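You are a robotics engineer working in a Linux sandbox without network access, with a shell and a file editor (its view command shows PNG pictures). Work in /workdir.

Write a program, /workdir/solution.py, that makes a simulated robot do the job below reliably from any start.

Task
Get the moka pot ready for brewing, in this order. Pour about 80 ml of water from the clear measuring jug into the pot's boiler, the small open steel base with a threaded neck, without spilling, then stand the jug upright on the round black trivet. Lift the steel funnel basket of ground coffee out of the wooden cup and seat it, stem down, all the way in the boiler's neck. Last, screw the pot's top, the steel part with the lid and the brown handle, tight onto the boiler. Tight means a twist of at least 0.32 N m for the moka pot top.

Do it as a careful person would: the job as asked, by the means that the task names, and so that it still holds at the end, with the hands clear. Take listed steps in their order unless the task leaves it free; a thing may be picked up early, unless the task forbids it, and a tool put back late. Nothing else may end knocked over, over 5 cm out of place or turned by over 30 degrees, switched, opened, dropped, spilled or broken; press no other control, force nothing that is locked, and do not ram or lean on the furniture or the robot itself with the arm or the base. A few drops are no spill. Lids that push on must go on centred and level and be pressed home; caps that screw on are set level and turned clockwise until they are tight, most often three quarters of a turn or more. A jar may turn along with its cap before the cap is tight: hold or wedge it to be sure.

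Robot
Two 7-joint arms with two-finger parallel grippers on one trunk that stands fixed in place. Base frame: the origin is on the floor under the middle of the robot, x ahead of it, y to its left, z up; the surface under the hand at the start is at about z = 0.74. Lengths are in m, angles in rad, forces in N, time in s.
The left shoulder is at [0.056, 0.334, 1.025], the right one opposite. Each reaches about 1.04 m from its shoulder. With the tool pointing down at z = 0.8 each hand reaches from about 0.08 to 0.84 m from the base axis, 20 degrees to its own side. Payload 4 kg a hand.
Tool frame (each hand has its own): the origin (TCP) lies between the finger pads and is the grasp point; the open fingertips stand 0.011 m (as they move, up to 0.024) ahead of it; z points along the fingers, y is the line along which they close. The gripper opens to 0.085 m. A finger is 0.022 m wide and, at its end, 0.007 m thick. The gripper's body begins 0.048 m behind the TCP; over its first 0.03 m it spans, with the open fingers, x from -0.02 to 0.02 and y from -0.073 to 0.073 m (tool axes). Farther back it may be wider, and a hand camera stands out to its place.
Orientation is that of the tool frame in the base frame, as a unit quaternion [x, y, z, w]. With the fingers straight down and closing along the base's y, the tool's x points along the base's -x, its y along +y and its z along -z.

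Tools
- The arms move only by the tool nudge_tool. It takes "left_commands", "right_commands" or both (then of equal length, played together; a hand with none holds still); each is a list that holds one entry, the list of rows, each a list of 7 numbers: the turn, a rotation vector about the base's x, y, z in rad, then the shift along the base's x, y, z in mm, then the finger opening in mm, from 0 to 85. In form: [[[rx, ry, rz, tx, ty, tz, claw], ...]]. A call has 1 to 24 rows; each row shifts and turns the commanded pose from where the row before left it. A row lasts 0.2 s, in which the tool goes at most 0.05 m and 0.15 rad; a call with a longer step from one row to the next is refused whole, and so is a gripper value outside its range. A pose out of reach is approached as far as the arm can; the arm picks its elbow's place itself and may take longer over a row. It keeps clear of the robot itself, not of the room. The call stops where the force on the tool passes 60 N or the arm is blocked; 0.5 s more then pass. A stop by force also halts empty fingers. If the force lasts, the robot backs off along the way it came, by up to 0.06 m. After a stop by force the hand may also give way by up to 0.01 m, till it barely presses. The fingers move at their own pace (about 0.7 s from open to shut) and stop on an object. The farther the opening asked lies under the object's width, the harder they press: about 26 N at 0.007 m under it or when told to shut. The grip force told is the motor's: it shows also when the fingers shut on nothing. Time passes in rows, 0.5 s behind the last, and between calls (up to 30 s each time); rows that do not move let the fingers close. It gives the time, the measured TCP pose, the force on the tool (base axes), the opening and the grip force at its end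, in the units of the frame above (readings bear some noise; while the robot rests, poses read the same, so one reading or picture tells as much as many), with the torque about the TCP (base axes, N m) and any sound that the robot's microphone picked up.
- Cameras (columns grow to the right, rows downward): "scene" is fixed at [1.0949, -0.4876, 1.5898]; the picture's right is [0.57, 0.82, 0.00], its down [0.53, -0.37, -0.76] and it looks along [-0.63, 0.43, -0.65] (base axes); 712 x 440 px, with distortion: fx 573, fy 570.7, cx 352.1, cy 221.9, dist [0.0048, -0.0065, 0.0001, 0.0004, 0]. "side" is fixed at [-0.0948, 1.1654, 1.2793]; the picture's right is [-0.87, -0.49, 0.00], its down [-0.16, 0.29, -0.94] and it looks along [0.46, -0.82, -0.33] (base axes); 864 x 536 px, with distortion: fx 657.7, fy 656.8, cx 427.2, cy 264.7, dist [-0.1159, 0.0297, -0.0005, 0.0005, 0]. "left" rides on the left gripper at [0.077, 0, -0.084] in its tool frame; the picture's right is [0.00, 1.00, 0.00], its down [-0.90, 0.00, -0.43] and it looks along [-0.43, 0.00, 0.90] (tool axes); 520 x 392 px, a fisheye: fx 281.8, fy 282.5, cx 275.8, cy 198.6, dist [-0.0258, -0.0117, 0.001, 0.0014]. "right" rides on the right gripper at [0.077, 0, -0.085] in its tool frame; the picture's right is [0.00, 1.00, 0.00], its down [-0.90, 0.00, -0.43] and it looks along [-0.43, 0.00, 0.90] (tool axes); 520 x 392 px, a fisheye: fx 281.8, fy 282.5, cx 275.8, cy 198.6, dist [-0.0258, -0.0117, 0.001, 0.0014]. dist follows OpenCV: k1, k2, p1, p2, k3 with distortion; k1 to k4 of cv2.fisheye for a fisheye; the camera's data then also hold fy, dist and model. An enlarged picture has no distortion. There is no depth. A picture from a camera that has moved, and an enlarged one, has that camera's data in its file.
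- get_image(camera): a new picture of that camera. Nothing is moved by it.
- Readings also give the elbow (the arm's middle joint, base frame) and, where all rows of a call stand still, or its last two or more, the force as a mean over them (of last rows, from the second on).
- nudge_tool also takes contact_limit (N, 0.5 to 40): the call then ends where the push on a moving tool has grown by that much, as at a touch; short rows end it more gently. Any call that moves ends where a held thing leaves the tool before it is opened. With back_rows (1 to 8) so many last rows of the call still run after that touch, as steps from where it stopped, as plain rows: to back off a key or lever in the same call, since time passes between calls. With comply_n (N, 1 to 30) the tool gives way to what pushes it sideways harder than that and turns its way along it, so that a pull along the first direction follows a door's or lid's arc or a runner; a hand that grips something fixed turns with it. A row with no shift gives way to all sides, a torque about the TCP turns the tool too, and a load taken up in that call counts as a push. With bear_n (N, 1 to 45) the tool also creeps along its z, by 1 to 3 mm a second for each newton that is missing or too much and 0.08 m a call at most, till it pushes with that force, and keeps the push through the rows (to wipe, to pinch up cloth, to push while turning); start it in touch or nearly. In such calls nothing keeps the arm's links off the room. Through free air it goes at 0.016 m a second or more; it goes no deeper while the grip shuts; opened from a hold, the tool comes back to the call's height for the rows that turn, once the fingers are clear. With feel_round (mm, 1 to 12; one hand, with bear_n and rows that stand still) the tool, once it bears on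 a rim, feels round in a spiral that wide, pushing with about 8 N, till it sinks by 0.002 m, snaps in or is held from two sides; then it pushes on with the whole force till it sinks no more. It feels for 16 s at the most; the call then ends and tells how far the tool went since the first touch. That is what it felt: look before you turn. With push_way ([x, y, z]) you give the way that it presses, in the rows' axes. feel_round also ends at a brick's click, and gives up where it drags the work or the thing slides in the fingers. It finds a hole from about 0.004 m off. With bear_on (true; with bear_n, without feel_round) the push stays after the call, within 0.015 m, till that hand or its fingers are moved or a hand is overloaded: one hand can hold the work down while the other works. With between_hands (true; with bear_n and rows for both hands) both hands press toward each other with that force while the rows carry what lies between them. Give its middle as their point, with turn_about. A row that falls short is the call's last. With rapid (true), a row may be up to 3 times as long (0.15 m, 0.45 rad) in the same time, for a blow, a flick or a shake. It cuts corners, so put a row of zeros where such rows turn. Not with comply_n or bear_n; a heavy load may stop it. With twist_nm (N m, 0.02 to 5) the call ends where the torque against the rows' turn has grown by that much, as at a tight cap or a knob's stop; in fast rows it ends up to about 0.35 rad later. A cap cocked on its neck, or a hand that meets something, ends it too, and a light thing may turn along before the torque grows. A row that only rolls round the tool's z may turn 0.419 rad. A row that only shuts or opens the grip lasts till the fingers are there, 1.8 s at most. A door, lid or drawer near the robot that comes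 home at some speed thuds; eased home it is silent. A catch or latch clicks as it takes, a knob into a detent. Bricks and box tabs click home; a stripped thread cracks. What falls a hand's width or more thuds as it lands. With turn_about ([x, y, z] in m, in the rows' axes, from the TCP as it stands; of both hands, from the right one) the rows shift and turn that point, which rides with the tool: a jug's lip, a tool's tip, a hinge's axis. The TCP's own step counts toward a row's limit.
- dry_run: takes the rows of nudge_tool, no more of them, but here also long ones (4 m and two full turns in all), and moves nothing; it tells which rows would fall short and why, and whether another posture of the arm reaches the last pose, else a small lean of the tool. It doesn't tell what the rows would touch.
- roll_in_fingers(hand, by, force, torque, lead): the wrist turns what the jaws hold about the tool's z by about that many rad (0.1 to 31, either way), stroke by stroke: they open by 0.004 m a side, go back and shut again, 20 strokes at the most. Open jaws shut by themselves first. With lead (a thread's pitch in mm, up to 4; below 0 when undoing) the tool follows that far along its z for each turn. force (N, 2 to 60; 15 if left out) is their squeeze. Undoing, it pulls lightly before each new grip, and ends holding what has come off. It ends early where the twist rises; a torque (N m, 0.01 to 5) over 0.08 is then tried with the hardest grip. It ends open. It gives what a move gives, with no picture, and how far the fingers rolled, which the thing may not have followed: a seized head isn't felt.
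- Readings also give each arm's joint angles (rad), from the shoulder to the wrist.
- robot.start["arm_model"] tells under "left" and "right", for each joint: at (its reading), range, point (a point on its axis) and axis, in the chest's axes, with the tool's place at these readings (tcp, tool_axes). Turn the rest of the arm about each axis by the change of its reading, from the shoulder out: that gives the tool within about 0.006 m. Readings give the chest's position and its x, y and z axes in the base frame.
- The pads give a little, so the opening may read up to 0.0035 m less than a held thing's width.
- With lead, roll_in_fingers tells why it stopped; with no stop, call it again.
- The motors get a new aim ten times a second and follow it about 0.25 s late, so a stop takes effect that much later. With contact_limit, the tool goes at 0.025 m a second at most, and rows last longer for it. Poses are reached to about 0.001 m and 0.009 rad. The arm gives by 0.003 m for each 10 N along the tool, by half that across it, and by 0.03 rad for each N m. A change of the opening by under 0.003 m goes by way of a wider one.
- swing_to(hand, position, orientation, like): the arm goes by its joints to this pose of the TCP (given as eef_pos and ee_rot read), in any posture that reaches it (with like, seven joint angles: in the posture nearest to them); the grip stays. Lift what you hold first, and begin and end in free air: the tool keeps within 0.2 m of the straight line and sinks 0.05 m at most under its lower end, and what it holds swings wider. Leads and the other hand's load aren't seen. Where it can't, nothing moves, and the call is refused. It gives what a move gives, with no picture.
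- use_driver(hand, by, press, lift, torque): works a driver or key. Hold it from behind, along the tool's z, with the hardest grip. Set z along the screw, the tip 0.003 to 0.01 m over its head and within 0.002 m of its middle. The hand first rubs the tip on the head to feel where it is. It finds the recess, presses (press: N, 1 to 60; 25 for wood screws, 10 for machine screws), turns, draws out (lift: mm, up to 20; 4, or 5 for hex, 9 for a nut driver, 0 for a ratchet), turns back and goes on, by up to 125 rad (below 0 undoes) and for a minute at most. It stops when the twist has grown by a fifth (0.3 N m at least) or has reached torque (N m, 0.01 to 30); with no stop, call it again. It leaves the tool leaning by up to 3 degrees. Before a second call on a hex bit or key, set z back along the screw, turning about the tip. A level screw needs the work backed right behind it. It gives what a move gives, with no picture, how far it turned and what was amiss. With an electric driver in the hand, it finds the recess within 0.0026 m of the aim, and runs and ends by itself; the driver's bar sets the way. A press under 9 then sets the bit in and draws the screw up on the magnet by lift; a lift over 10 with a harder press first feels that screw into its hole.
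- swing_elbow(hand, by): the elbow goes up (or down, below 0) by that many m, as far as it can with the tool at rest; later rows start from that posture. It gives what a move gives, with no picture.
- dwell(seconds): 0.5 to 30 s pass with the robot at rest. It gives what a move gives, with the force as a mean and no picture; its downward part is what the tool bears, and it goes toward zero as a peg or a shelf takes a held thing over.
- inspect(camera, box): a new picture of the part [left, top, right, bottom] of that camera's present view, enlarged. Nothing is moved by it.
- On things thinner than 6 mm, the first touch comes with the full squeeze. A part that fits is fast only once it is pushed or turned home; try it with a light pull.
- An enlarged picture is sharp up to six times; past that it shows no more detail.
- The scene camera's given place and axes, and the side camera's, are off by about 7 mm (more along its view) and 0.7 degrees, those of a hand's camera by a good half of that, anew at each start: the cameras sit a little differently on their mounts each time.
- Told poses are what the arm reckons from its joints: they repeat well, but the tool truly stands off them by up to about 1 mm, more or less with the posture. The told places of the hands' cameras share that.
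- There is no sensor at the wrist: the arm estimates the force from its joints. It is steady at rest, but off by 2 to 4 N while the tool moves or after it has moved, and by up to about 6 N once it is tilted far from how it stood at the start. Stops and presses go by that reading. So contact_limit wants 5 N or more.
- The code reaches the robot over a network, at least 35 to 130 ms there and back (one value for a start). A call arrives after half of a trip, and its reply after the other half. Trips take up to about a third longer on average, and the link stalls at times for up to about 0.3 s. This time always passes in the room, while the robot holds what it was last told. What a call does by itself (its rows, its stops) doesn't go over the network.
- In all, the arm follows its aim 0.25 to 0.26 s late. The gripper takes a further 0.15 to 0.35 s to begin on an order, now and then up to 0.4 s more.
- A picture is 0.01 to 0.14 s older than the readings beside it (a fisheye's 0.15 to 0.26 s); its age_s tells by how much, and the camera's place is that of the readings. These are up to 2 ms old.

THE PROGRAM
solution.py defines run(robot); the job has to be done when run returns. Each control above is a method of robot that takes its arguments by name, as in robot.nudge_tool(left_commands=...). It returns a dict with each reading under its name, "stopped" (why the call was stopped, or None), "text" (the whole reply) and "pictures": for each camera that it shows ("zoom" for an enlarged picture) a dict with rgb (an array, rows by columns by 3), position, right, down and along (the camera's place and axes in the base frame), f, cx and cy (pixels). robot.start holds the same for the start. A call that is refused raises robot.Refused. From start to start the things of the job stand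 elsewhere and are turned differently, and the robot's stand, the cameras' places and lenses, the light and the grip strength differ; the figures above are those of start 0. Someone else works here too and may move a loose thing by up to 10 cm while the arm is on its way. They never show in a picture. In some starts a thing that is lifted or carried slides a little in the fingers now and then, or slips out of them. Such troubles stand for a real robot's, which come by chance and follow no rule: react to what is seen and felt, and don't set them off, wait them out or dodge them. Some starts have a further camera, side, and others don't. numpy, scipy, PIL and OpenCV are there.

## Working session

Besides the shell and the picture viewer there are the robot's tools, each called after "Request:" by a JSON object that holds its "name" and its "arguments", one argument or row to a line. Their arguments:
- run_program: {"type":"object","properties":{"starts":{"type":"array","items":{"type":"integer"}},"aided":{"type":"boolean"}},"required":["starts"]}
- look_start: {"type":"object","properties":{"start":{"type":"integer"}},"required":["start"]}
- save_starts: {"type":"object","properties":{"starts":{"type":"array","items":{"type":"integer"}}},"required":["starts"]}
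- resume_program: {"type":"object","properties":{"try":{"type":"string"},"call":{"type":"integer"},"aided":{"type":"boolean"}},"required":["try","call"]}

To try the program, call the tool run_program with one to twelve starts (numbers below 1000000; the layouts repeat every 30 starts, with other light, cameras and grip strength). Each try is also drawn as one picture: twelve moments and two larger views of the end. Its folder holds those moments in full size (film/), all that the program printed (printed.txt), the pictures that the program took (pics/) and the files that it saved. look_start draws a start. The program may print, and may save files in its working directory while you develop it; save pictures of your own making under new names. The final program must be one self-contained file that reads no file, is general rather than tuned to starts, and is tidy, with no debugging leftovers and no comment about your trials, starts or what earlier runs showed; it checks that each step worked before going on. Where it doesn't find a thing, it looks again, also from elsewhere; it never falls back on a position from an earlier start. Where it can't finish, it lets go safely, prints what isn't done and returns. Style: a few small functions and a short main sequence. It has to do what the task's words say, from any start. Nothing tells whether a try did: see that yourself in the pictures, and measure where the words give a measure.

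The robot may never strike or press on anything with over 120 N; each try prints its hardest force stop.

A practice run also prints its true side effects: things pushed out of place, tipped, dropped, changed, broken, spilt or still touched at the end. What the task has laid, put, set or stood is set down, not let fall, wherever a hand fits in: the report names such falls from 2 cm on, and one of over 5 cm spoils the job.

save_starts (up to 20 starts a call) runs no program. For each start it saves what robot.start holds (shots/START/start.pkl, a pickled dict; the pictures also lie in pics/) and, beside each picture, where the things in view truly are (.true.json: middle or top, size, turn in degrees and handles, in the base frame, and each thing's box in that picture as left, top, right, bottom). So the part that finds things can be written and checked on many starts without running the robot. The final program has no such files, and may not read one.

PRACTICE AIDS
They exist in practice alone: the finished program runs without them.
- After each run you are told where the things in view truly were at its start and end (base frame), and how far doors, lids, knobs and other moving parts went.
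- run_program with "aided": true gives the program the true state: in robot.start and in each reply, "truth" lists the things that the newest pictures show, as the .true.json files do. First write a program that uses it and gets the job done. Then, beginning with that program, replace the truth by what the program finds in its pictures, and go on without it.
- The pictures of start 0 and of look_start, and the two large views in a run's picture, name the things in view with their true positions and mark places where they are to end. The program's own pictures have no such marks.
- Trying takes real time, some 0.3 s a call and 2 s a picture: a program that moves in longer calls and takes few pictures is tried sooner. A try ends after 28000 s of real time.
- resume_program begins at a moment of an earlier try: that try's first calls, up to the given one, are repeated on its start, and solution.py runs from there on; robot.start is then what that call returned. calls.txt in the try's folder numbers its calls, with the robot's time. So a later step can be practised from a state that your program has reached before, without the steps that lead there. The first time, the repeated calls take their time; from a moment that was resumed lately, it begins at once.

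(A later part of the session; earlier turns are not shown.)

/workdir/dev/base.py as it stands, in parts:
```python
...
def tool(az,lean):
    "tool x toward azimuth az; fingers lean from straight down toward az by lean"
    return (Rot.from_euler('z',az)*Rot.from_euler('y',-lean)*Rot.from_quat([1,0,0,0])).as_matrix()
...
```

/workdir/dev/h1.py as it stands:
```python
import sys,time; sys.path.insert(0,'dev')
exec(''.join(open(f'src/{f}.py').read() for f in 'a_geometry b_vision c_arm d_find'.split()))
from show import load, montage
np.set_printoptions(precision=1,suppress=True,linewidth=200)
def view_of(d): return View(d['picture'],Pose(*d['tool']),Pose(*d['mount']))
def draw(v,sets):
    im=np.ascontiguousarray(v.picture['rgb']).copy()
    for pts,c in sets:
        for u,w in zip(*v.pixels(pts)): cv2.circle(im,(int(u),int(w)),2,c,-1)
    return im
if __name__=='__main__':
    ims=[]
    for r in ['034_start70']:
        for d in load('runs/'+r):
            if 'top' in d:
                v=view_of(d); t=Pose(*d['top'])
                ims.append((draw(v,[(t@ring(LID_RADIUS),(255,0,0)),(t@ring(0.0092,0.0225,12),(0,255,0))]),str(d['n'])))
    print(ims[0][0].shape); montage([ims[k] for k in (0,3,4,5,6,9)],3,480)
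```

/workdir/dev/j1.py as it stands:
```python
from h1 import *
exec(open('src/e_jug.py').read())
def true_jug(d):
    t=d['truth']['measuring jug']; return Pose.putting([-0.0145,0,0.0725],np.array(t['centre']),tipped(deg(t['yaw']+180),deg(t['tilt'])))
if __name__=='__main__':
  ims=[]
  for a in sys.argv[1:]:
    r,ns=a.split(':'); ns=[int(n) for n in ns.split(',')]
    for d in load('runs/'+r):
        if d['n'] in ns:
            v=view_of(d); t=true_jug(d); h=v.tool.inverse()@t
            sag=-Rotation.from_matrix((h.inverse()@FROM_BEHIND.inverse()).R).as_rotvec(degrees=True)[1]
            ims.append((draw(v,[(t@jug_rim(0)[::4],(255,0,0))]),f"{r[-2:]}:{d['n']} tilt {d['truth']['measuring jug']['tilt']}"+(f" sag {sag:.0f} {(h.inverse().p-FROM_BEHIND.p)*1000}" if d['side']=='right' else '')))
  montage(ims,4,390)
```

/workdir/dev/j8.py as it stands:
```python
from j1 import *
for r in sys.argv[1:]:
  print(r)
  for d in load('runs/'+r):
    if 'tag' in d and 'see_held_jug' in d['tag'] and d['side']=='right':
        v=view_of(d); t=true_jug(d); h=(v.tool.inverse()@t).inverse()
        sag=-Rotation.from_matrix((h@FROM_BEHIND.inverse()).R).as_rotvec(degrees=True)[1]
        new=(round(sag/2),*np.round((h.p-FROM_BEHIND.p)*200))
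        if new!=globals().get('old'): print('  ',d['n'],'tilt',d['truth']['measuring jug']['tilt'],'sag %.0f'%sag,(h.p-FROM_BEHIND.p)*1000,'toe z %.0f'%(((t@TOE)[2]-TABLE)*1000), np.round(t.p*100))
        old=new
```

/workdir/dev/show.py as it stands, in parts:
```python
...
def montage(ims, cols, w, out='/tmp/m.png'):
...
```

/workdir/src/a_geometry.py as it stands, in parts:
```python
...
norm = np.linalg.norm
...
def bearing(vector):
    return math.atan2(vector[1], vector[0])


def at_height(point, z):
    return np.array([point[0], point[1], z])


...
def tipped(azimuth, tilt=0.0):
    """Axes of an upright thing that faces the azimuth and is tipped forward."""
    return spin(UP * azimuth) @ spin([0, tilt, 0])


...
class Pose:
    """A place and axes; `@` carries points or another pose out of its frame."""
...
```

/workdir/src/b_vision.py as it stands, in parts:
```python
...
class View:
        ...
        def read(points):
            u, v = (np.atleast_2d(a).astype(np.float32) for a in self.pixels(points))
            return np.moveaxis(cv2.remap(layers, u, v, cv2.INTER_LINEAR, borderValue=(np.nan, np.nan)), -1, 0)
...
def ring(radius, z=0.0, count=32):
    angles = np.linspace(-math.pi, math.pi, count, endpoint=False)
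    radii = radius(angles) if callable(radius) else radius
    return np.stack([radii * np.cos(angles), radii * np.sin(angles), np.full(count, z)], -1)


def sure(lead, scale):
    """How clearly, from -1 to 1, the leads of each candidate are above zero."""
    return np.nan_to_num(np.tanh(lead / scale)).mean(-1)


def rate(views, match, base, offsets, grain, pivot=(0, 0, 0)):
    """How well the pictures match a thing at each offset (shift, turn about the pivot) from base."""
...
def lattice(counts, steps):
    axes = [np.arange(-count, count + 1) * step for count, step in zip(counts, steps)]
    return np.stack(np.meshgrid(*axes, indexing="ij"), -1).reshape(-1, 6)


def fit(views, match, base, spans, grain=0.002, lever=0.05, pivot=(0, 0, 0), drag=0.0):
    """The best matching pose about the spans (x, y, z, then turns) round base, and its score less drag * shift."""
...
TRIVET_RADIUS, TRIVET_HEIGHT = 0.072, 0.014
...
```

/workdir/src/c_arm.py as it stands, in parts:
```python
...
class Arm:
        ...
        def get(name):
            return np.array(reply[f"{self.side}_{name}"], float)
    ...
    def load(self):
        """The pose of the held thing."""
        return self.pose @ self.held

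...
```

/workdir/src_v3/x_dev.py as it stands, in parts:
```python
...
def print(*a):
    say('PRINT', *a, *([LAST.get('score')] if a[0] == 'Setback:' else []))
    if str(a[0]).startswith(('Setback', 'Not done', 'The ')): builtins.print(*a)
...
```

```bash
cd /workdir; for s in 301 303 308 311 306; do echo == $s; grep "PROBE\|PRINT\|sure trivet\|jug in hand NEW" runs/038_start$s/log.txt | cut -c1-190; done; python dev/j8.py 038_start301 038_start303 038_start308 038_start311 038_start306 | awk '{if ($1!~/^[0-9]+$/ || $5!=p) print; p=$5}'
```

```text
== 301
[85] jug in hand NEW 1 [0.72, 0.75] sag 1.4 [1.2 1.3 1.3] tilt 51.2 true 52 lip err [-1.2 -1.   1.6] used [-1.2 -1.   1.6]
[139] PRINT The boiler holds about 80 ml of water.
[147] PRINT Setback: the trivet seems to have been moved [0.33]
[160] sure trivet 0.29 [14.6 16.6  0. ]
[197] PROBE (2, 0) moved [-1.6 -0. ] 0.52 free [ 2.7  0.1 16.2] tilt [ 1.6 -0.4] THEN free [ 2.6  0.3 13.4] tilt [ 1.8 -0.4]
[204] PROBE (0, 0) moved [-0.6  0.4] 0.45 free [ 0.2 -0.1 14.6] tilt [10.9 -1.3]
[213] PROBE (4, 0) moved [-5.4  0.1] 0.35 free [ 4.3  0.6 15.5] tilt [-5.9  0.3] THEN free [ 3.8  0.3 13.8] tilt [-6.1 -0.1]
[220] PROBE (2, 1.5) moved [-5.1  5.4] 0.3 free [ 4.2  2.1 16.3] tilt [14.5 -5.3]
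[229] PROBE (2, -1.5) moved [-5.4  8.9] 0.49 free [ 2.7 -1.4 17.2] tilt [-5.5  1.9] THEN free [ 2.7 -1.8 16.9] tilt [-6.2  2. ]
[239] PROBE (-1, 0) moved [-2.3  7. ] 0.43 free [ 0.3  0.6 16.3] tilt [ 4.7 -1.3] THEN free [ 0.1  0.5 15.8] tilt [ 4.1 -1.4]
[247] PROBE (5, 0) moved [-4.6  7.9] 0.46 free [ 5.7  1.4 17. ] tilt [-8.7  1.9]
[256] PROBE (2, 0) moved [-2.5  9.6] 0.3 free [ 3.7  0.  16.3] tilt [ 5.1 -1.8] THEN free [ 3.6  0.1 15.9] tilt [ 4.5 -1.9]
[268] PRINT The moka pot is ready.
== 303
[89] jug in hand NEW 1 [0.82, 0.45] sag 1.4 [1.  1.2 1.1] tilt 51.6 true 52 lip err [ 1.  -0.4  0.4] used [ 1.  -0.4  0.4]
[145] PRINT The boiler holds about 77 ml of water.
[153] sure trivet 0.41 [ 0.4 -0.7  0. ]
[189] PROBE (2, 0) moved [-2.3 -0.1] 0.61 free [ 2.9  0.2 15.8] tilt [-1.1 -0.5] THEN free [ 2.8  0.1 15.5] tilt [-1.5 -0.4]
[199] PROBE (0, 0) moved [-1.8 -0.9] 0.54 free [ 1.2  0.7 15.9] tilt [ 1.  -3.7] THEN free [ 1.3  0.8 15.3] tilt [ 0.7 -3.4]
[207] PROBE (4, 0) moved [-3.1 -0.1] 0.6 free [ 4.2 -0.2 17.5] tilt [-7.1 -0.7]
[214] PROBE (2, 1.5) moved [-3.9  2.1] 0.48 free [ 4.2  0.7 24.9] tilt [10.9 -4.5]
[224] PROBE (2, -1.5) moved [-9.   4.5] 0.55 free [ 2.2 -1.7 18.6] tilt [-4.2 -0.3] THEN free [ 2.1 -1.7 18.5] tilt [-4.7 -0.4]
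[234] PROBE (-1, 0) moved [-8.   2.4] 0.48 free [-0.3 -1.  19.2] tilt [2.  0.1] THEN stop [-0.5 -1.2 19.2] tilt [ 1.3 -0.3]
[241] PROBE (5, 0) moved [-9.6  0.1] 0.47 free [ 5.4 -0.9 18.4] tilt [-9.7 -0.1]
[249] PROBE (2, 0) moved [-9.9  1. ] 0.51 free [ 3.7 -0.4 20.6] tilt [15.5 -1. ]
[261] PRINT The moka pot is ready.
== 308
[105] jug in hand NEW 1 [0.82, 0.45] sag 1.0 [-1.5  1.   0.5] tilt 58.7 true 59 lip err [ 1.7  1.  -1.2] used [ 1.7  1.  -1.2]
[140] PRINT The boiler holds about 80 ml of water.
[148] sure trivet 0.37 [ 1.1 -1.2  0. ]
[185] PROBE (2, 0) moved [-2.1 -0.1] 0.66 free [ 1.6 -0.2 14.7] tilt [0.5 0.3] THEN free [ 1.7 -0.1 14. ] tilt [0.4 0.2]
[192] PROBE (0, 0) moved [-1.5 -1. ] 0.59 free [ 0.5 -0.2 15.4] tilt [ 7.5 -0.5]
[199] PROBE (4, 0) moved [-4.9 -1. ] 0.54 free [ 3.4 -0.  15.6] tilt [-9.9 -0.7]
[206] PROBE (2, 1.5) moved [-5.5  1. ] 0.43 free [ 2.4  2.5 14.7] tilt [14.3 -2. ]
[215] PROBE (2, -1.5) moved [-9.5  3.8] 0.41 free [ 3.  -0.5 14.8] tilt [-0.1 -0.3] THEN free [ 2.8 -1.3 13.9] tilt [-0.1 -0.3]
[222] PROBE (-1, 0) moved [-8.2  2.5] 0.4 free [-0.  -0.4 15.3] tilt [ 9.  -0.9]
[229] PROBE (5, 0) moved [-12.2   1.6] 0.44 free [ 4.8  0.7 15.5] tilt [-11.2   1. ]
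[236] PROBE (2, 0) moved [-13.3   3.9] 0.48 free [ 2.   0.4 15.2] tilt [11.9 -2. ]
[247] PRINT The moka pot is ready.
== 311
[148] PRINT The boiler holds about 86 ml of water.
[156] sure trivet 0.4 [-1.   0.5  0. ]
[192] PROBE (2, 0) moved [-1.5 -0.4] 0.6 free [ 2.9  1.3 14.6] tilt [0. 0.] THEN free [ 2.8  1.4 14.5] tilt [-0.1 -0. ]
[199] PROBE (0, 0) moved [-0.6  0.3] 0.49 free [ 0.7  0.  14.9] tilt [ 9.1 -0.5]
[208] PROBE (4, 0) moved [-4.5  0.1] 0.45 free [ 3.9  0.7 15.8] tilt [-2.6  0.1] THEN free [ 3.8  0.4 14.3] tilt [-2.4  0.2]
[215] PROBE (2, 1.5) moved [-9.1  2.1] 0.44 free [ 2.2  2.6 14.8] tilt [11.8 -1. ]
[224] PROBE (2, -1.5) moved [-12.9   3. ] 0.47 free [ 1.7 -1.3 16. ] tilt [-0.3  0.1] THEN free [ 2.2 -1.2 13.7] tilt [-0.2  0.1]
[233] PROBE (-1, 0) moved [-11.9   2.4] 0.41 free [-1.2  0.4 15.5] tilt [-0.3 -0.4] THEN free [-1.5  0.1 14.1] tilt [-0.3 -0.6]
[242] PROBE (5, 0) moved [-13.5   3.4] 0.3 free [ 5.3  0.3 15.6] tilt [-6.   0.5] THEN free [ 5.   0.4 14.4] tilt [-5.9  0.1]
[249] PROBE (2, 0) moved [-17.4   6. ] 0.44 free [ 1.6 -0.9 15.4] tilt [14.  -0.7]
[260] PRINT The moka pot is ready.
== 306
[140] PRINT The boiler holds about 83 ml of water.
[148] PRINT Setback: the trivet seems to have been moved [0.29]
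[161] sure trivet 0.27 [ -9.7 -14.5   0. ]
[198] PROBE (2, 0) moved [-1.3  0.1] 0.63 free [ 2.4  0.4 15.7] tilt [ 0.4 -0.4] THEN free [ 1.9 -0.1 12.8] tilt [ 0.5 -0.3]
[207] PROBE (0, 0) moved [-0.6  0.9] 0.57 free [ 0.4  1.2 14.9] tilt [0.8 0.2] THEN free [ 0.6  0.6 13.2] tilt [0.6 0.7]
[216] PROBE (4, 0) moved [-2.3  1.7] 0.59 free [ 4.7 -0.6 15.3] tilt [-2.7  0.3] THEN free [ 4.9 -0.5 12.9] tilt [-2.8  0.9]
[223] PROBE (2, 1.5) moved [-4.4  3.7] 0.45 free [ 1.9  2.  14.6] tilt [10.6 -4.1]
[232] PROBE (2, -1.5) moved [-6.9  6.5] 0.46 free [ 2.7 -0.9 15.3] tilt [-3.1  0.5] THEN free [ 2.2 -1.  13.6] tilt [-3.   0.3]
[239] PROBE (-1, 0) moved [-5.8  5.4] 0.41 free [-0.4  0.2 15.1] tilt [ 5.9 -1.6]
[246] PROBE (5, 0) moved [-9.5  6.4] 0.48 free [ 5.1 -0.2 15.3] tilt [-6.7  0.7]
[253] PROBE (2, 0) moved [-11.5   9.5] 0.37 free [ 3.   0.6 13.8] tilt [ 8.7 -3.3]
[264] PRINT The moka pot is ready.
038_start301
   74 tilt 47 sag 2 [ 0.6  0.7 -0.7] toe z 26 [ 43. -38.  80.]
038_start303
038_start308
038_start311
   76 tilt 45 sag -0 [-1.4  0.7  0.1] toe z 24 [ 38. -13.  80.]
038_start306
   72 tilt 45 sag -0 [-0.7  0.2  0.4] toe z 24 [ 40. -43.  80.]
```

```bash
cd /workdir; cat > dev/f3.py <<'EOF'
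from h1 import *
import glob
exec(open('src/e_jug.py').read()); exec(open('src/f_pot.py').read())
np.set_printoptions(precision=1)
ims=[]
for r in sorted(glob.glob('runs/038*'))+['runs/037_start305','runs/037_start307']:
    d=[d for d in load(r) if d.get('tag',[''])[-2:]==['probe','look']][0]
    v=view_of(d); f=v.tool@Pose(*d['held']); az=bearing(v.tool.R[:,2]); B=Pose(at_height(f.p,0.8015),tipped(az+math.pi))
    line=f"{r[-3:]} view {math.degrees(math.acos((v.pose.p-B.p)[2]/norm(v.pose.p-B.p))):.0f}"
    for R in (0.025,0.026,0.027,0.028,0.029):
        def m(see,grain): return sure(see(ring(R+grain,0,48)[13:36])[0]-see(ring(R-grain,0,48)[13:36])[0],0.9)
        n,s=fit([v],m,B,[0.005,0.005,0,0,0,0],0.001); line+=f" | {s:.2f} {-(n.p-B.p)@B.R[:,:2]*1000}"
        if R==0.026: n0=n
    print(line)
    ims.append((draw(v,[((n0+B.R[:,0]*-0.002)@ring(0.0254,0,48),(255,0,0)),(n0@ring(0.026,0,48)[13:36],(0,255,0))]),r[-3:]))
montage(ims[:6],3,620)
EOF
python dev/f3.py
```

```text
Traceback (most recent call last):
  File "/workdir/dev/f3.py", line 7, in <module>
    d=[d for d in load(r) if d.get('tag',[''])[-2:]==['probe','look']][0]
      ~~~~~~~~~~~~~~~~~~~~~~~~~~~~~~~~~~~~~~~~~~~~~~~~~~~~~~~~~~~~~~~~^^^
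IndexError: list index out of range
```

View /tmp/m.png

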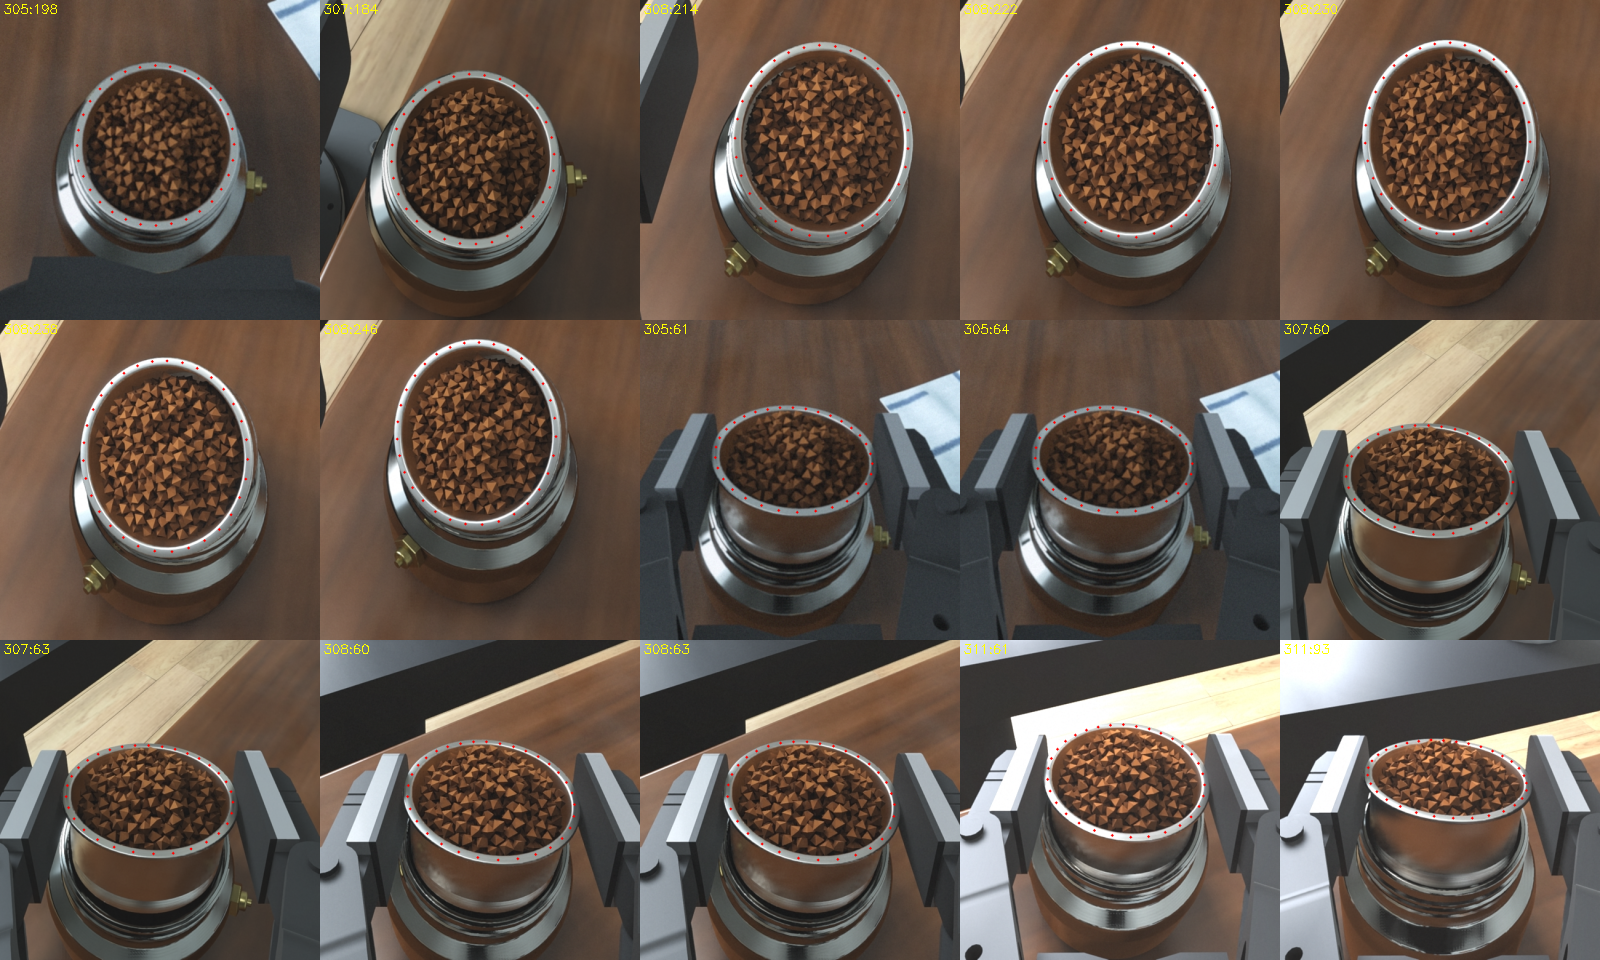

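```bash
cd /workdir; sed -i "s/d.get('tag',\[''\])\[-2:\]==\['probe','look'\]/'probe' in d['tag'] and 'see_funnel' not in d['tag'] and 'confirm' not in d['tag'] and 'take_funnel' not in d['tag']/" dev/f3.py; python dev/f3.py
```

```text
301 view 26 | 0.35 [-6.5  0.9] | 0.42 [-2.9  0.5] | 0.65 [-1.7  0.4] | 0.55 [-0.5  0.4] | 0.36 [-0.6  2.1]
303 view 24 | 0.35 [-5.   0.1] | 0.50 [-1.7 -0.1] | 0.70 [-0.6 -0.4] | 0.68 [ 0.9 -0.5] | 0.41 [-3.6 -0.4]
306 view 24 | 0.35 [-2.2 -0.7] | 0.53 [-1.4  0.4] | 0.69 [-0.3  0. ] | 0.59 [1.1 0. ] | 0.34 [-3.2  1. ]
308 view 22 | 0.33 [-4.  -0.6] | 0.59 [-3.   0.1] | 0.72 [-1.7 -0.1] | 0.66 [-0.3 -0.3] | 0.39 [ 0.7 -0.3]
311 view 25 | 0.35 [-2.8 -0.5] | 0.51 [-2.   0.8] | 0.67 [-0.9  0.5] | 0.57 [0.5 0.6] | 0.34 [-4.   0.9]
305 view 25 | 0.49 [-1.9  0.7] | 0.61 [-0.5  0.5] | 0.66 [0.5 1.3] | 0.60 [1.7 1.3] | 0.38 [2.9 1.6]
307 view 22 | 0.47 [-3.5 -0.8] | 0.61 [-2.5 -0.3] | 0.76 [-1.4 -0.3] | 0.71 [ 0.4 -0.2] | 0.50 [ 1.4 -0.9]
```

View /tmp/m.png

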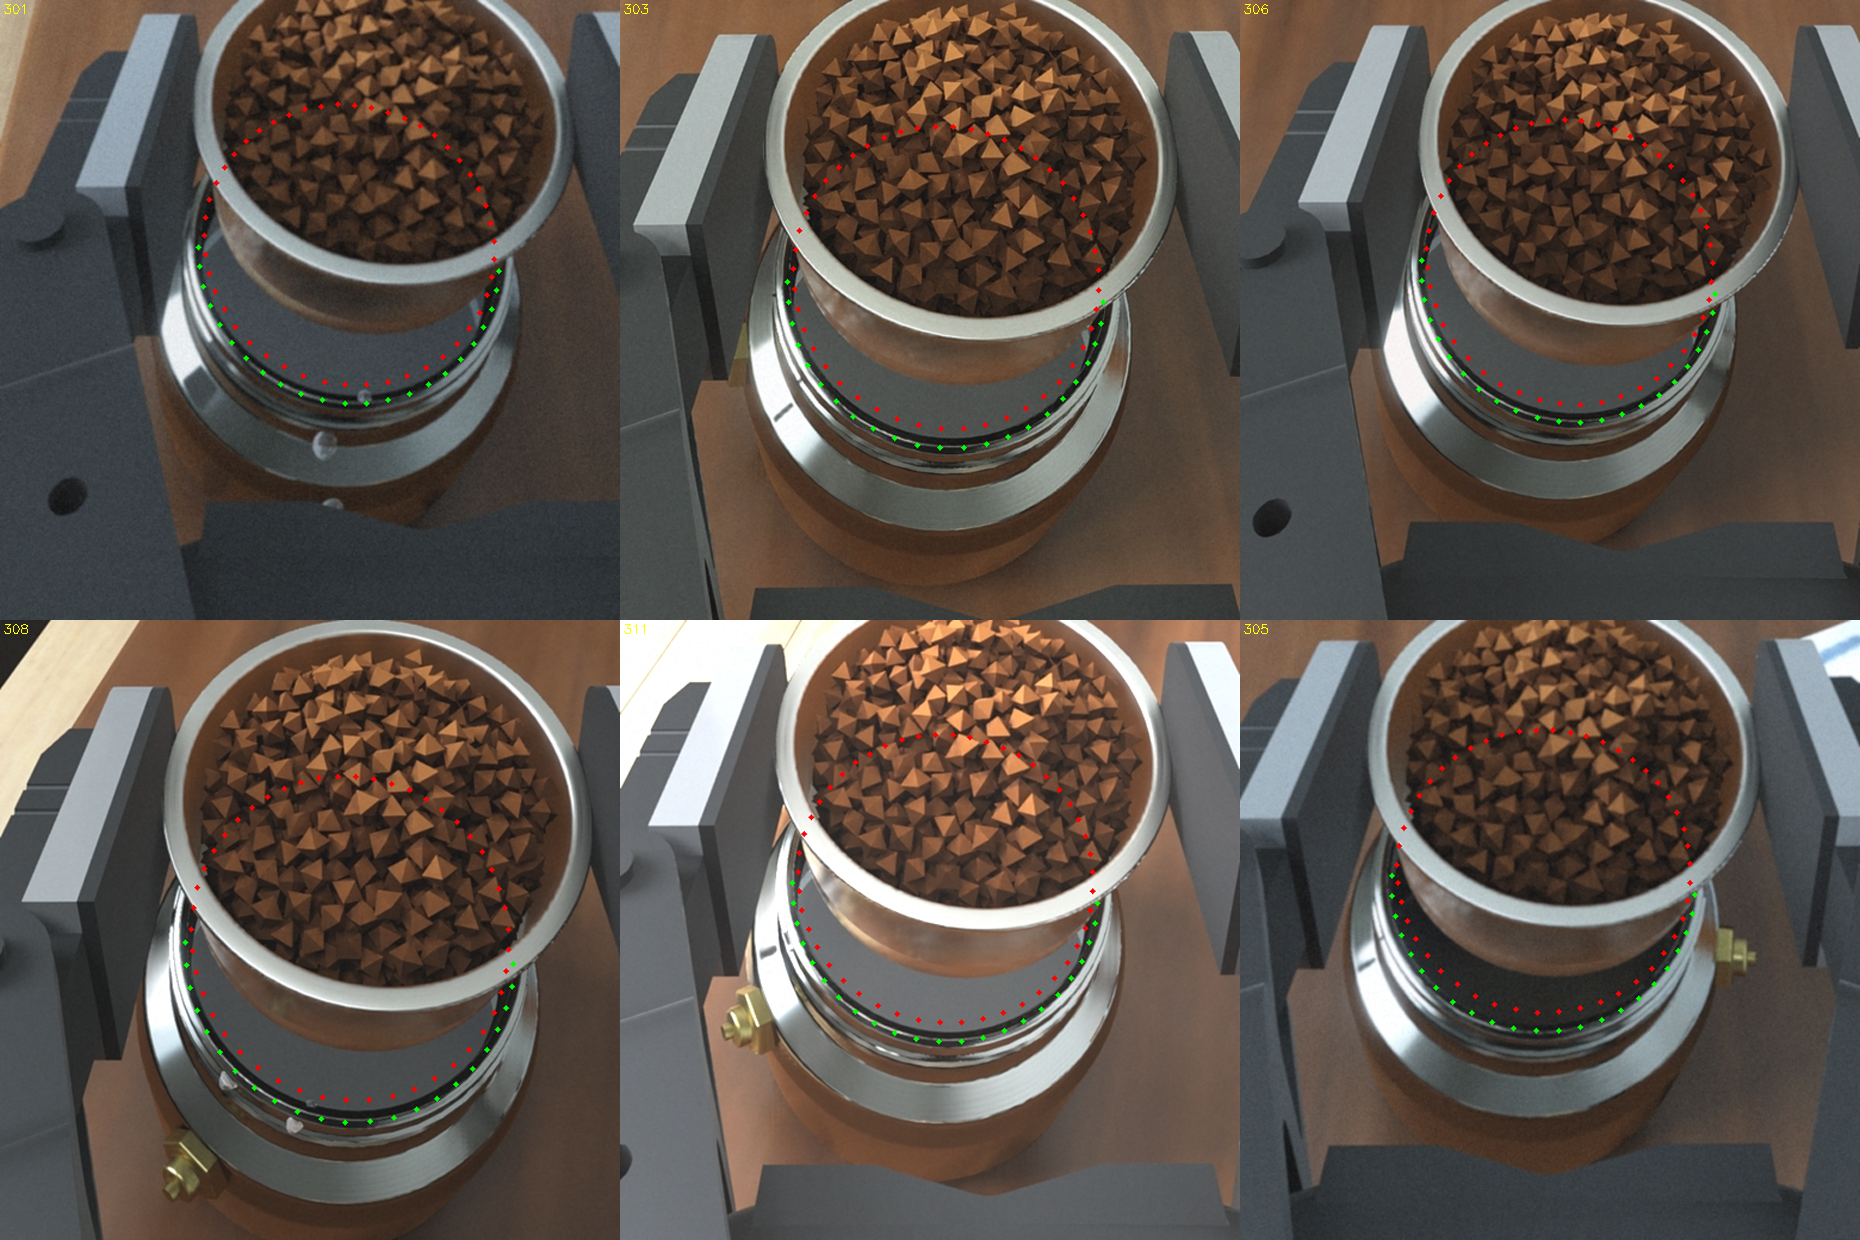

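```bash
cd /workdir; cat > dev/t1.py <<'EOF'
from h1 import *
import glob
ims=[]
def m2(see,grain):
    edge, table = (see(ring(TRIVET_RADIUS + side * (grain + 0.001), -0.003)) for side in (-1, 1))
    return sure(table[1] - edge[1] + 0.1 * (table[0] - edge[0]), 0.08)
for r in sorted(glob.glob('runs/038*')+glob.glob('runs/036*')):
    for d in load(r):
        if d['tag'][-3:-1]==['stand_jug','make_sure'] or d['tag'][-2:]==['stand_jug','make_sure'] or ('make_sure' in d['tag'] and d['side']=='left' and 'pinch_top' not in d['tag']):
            v=view_of(d); P=Pose(at_height(d['truth']['trivet']['centre'],0.754))
            p,s=fit([v],match_trivet,P,[0.004,0.004,0,0,0,0])
            offs=lattice([12,12,0,0,0,0],[0.004]*6); sc=rate([v],match_trivet,P,offs,0.002); far=norm(offs,axis=1)>0.015
            print(r[-8:],d['n'],'at %.2f'%s,(p.p-P.p)[:2]*1000,'far max %.2f p90 %.2f med %.2f'%(sc[far].max(),np.percentile(sc[far],90),np.median(sc[far])))
            if '038' in r: ims.append((draw(v,[(P@ring(TRIVET_RADIUS,-0.003),(255,0,0))]),r[-3:]+':'+str(d['n'])))
montage(ims[:8],4,420)
EOF
python dev/t1.py
```

```text
start302 167 at 0.52 [-0.6  1.1] far max 0.33 p90 0.15 med 0.05
start303 156 at 0.49 [2.1 0. ] far max 0.25 p90 0.12 med 0.06
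start304 154 at 0.46 [2.2 0.2] far max 0.28 p90 0.13 med 0.06
start305 158 at 0.38 [-0.6 -0.9] far max 0.25 p90 0.14 med 0.06
start306 152 at 0.42 [-1.6  6.6] far max 0.30 p90 0.14 med 0.06
start306 204 at 0.51 [-2.6  5.5] far max 0.35 p90 0.15 med 0.07
start307 151 at 0.53 [0.  0.1] far max 0.27 p90 0.13 med 0.04
start308 151 at 0.39 [1.5 2.6] far max 0.49 p90 0.14 med 0.06
start308 181 at 0.34 [1.  1.9] far max 0.43 p90 0.14 med 0.06
start309 161 at 0.45 [2.  2.3] far max 0.42 p90 0.15 med 0.07
start310 148 at 0.48 [ 1.  -1.4] far max 0.30 p90 0.13 med 0.06
start311 151 at 0.40 [ 0.6 -0.1] far max 0.31 p90 0.12 med 0.04
_start32 153 at 0.54 [0.9 1.5] far max 0.34 p90 0.16 med 0.06
_start32 183 at 0.52 [1.7 2.9] far max 0.32 p90 0.15 med 0.06
start301 147 at 0.22 [ 1.5 -1.2] far max 0.34 p90 0.13 med 0.04
start301 160 at 0.29 [ 3.  -1.5] far max 0.34 p90 0.13 med 0.05
start303 153 at 0.41 [ 1.9 -2.1] far max 0.27 p90 0.13 med 0.04
start306 148 at 0.23 [-2.   1.8] far max 0.35 p90 0.15 med 0.07
start306 161 at 0.20 [-2.2  5. ] far max 0.31 p90 0.15 med 0.06
start308 148 at 0.37 [0.7 0.4] far max 0.26 p90 0.14 med 0.06
start311 156 at 0.40 [ 0.2 -0.1] far max 0.26 p90 0.12 med 0.04
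```

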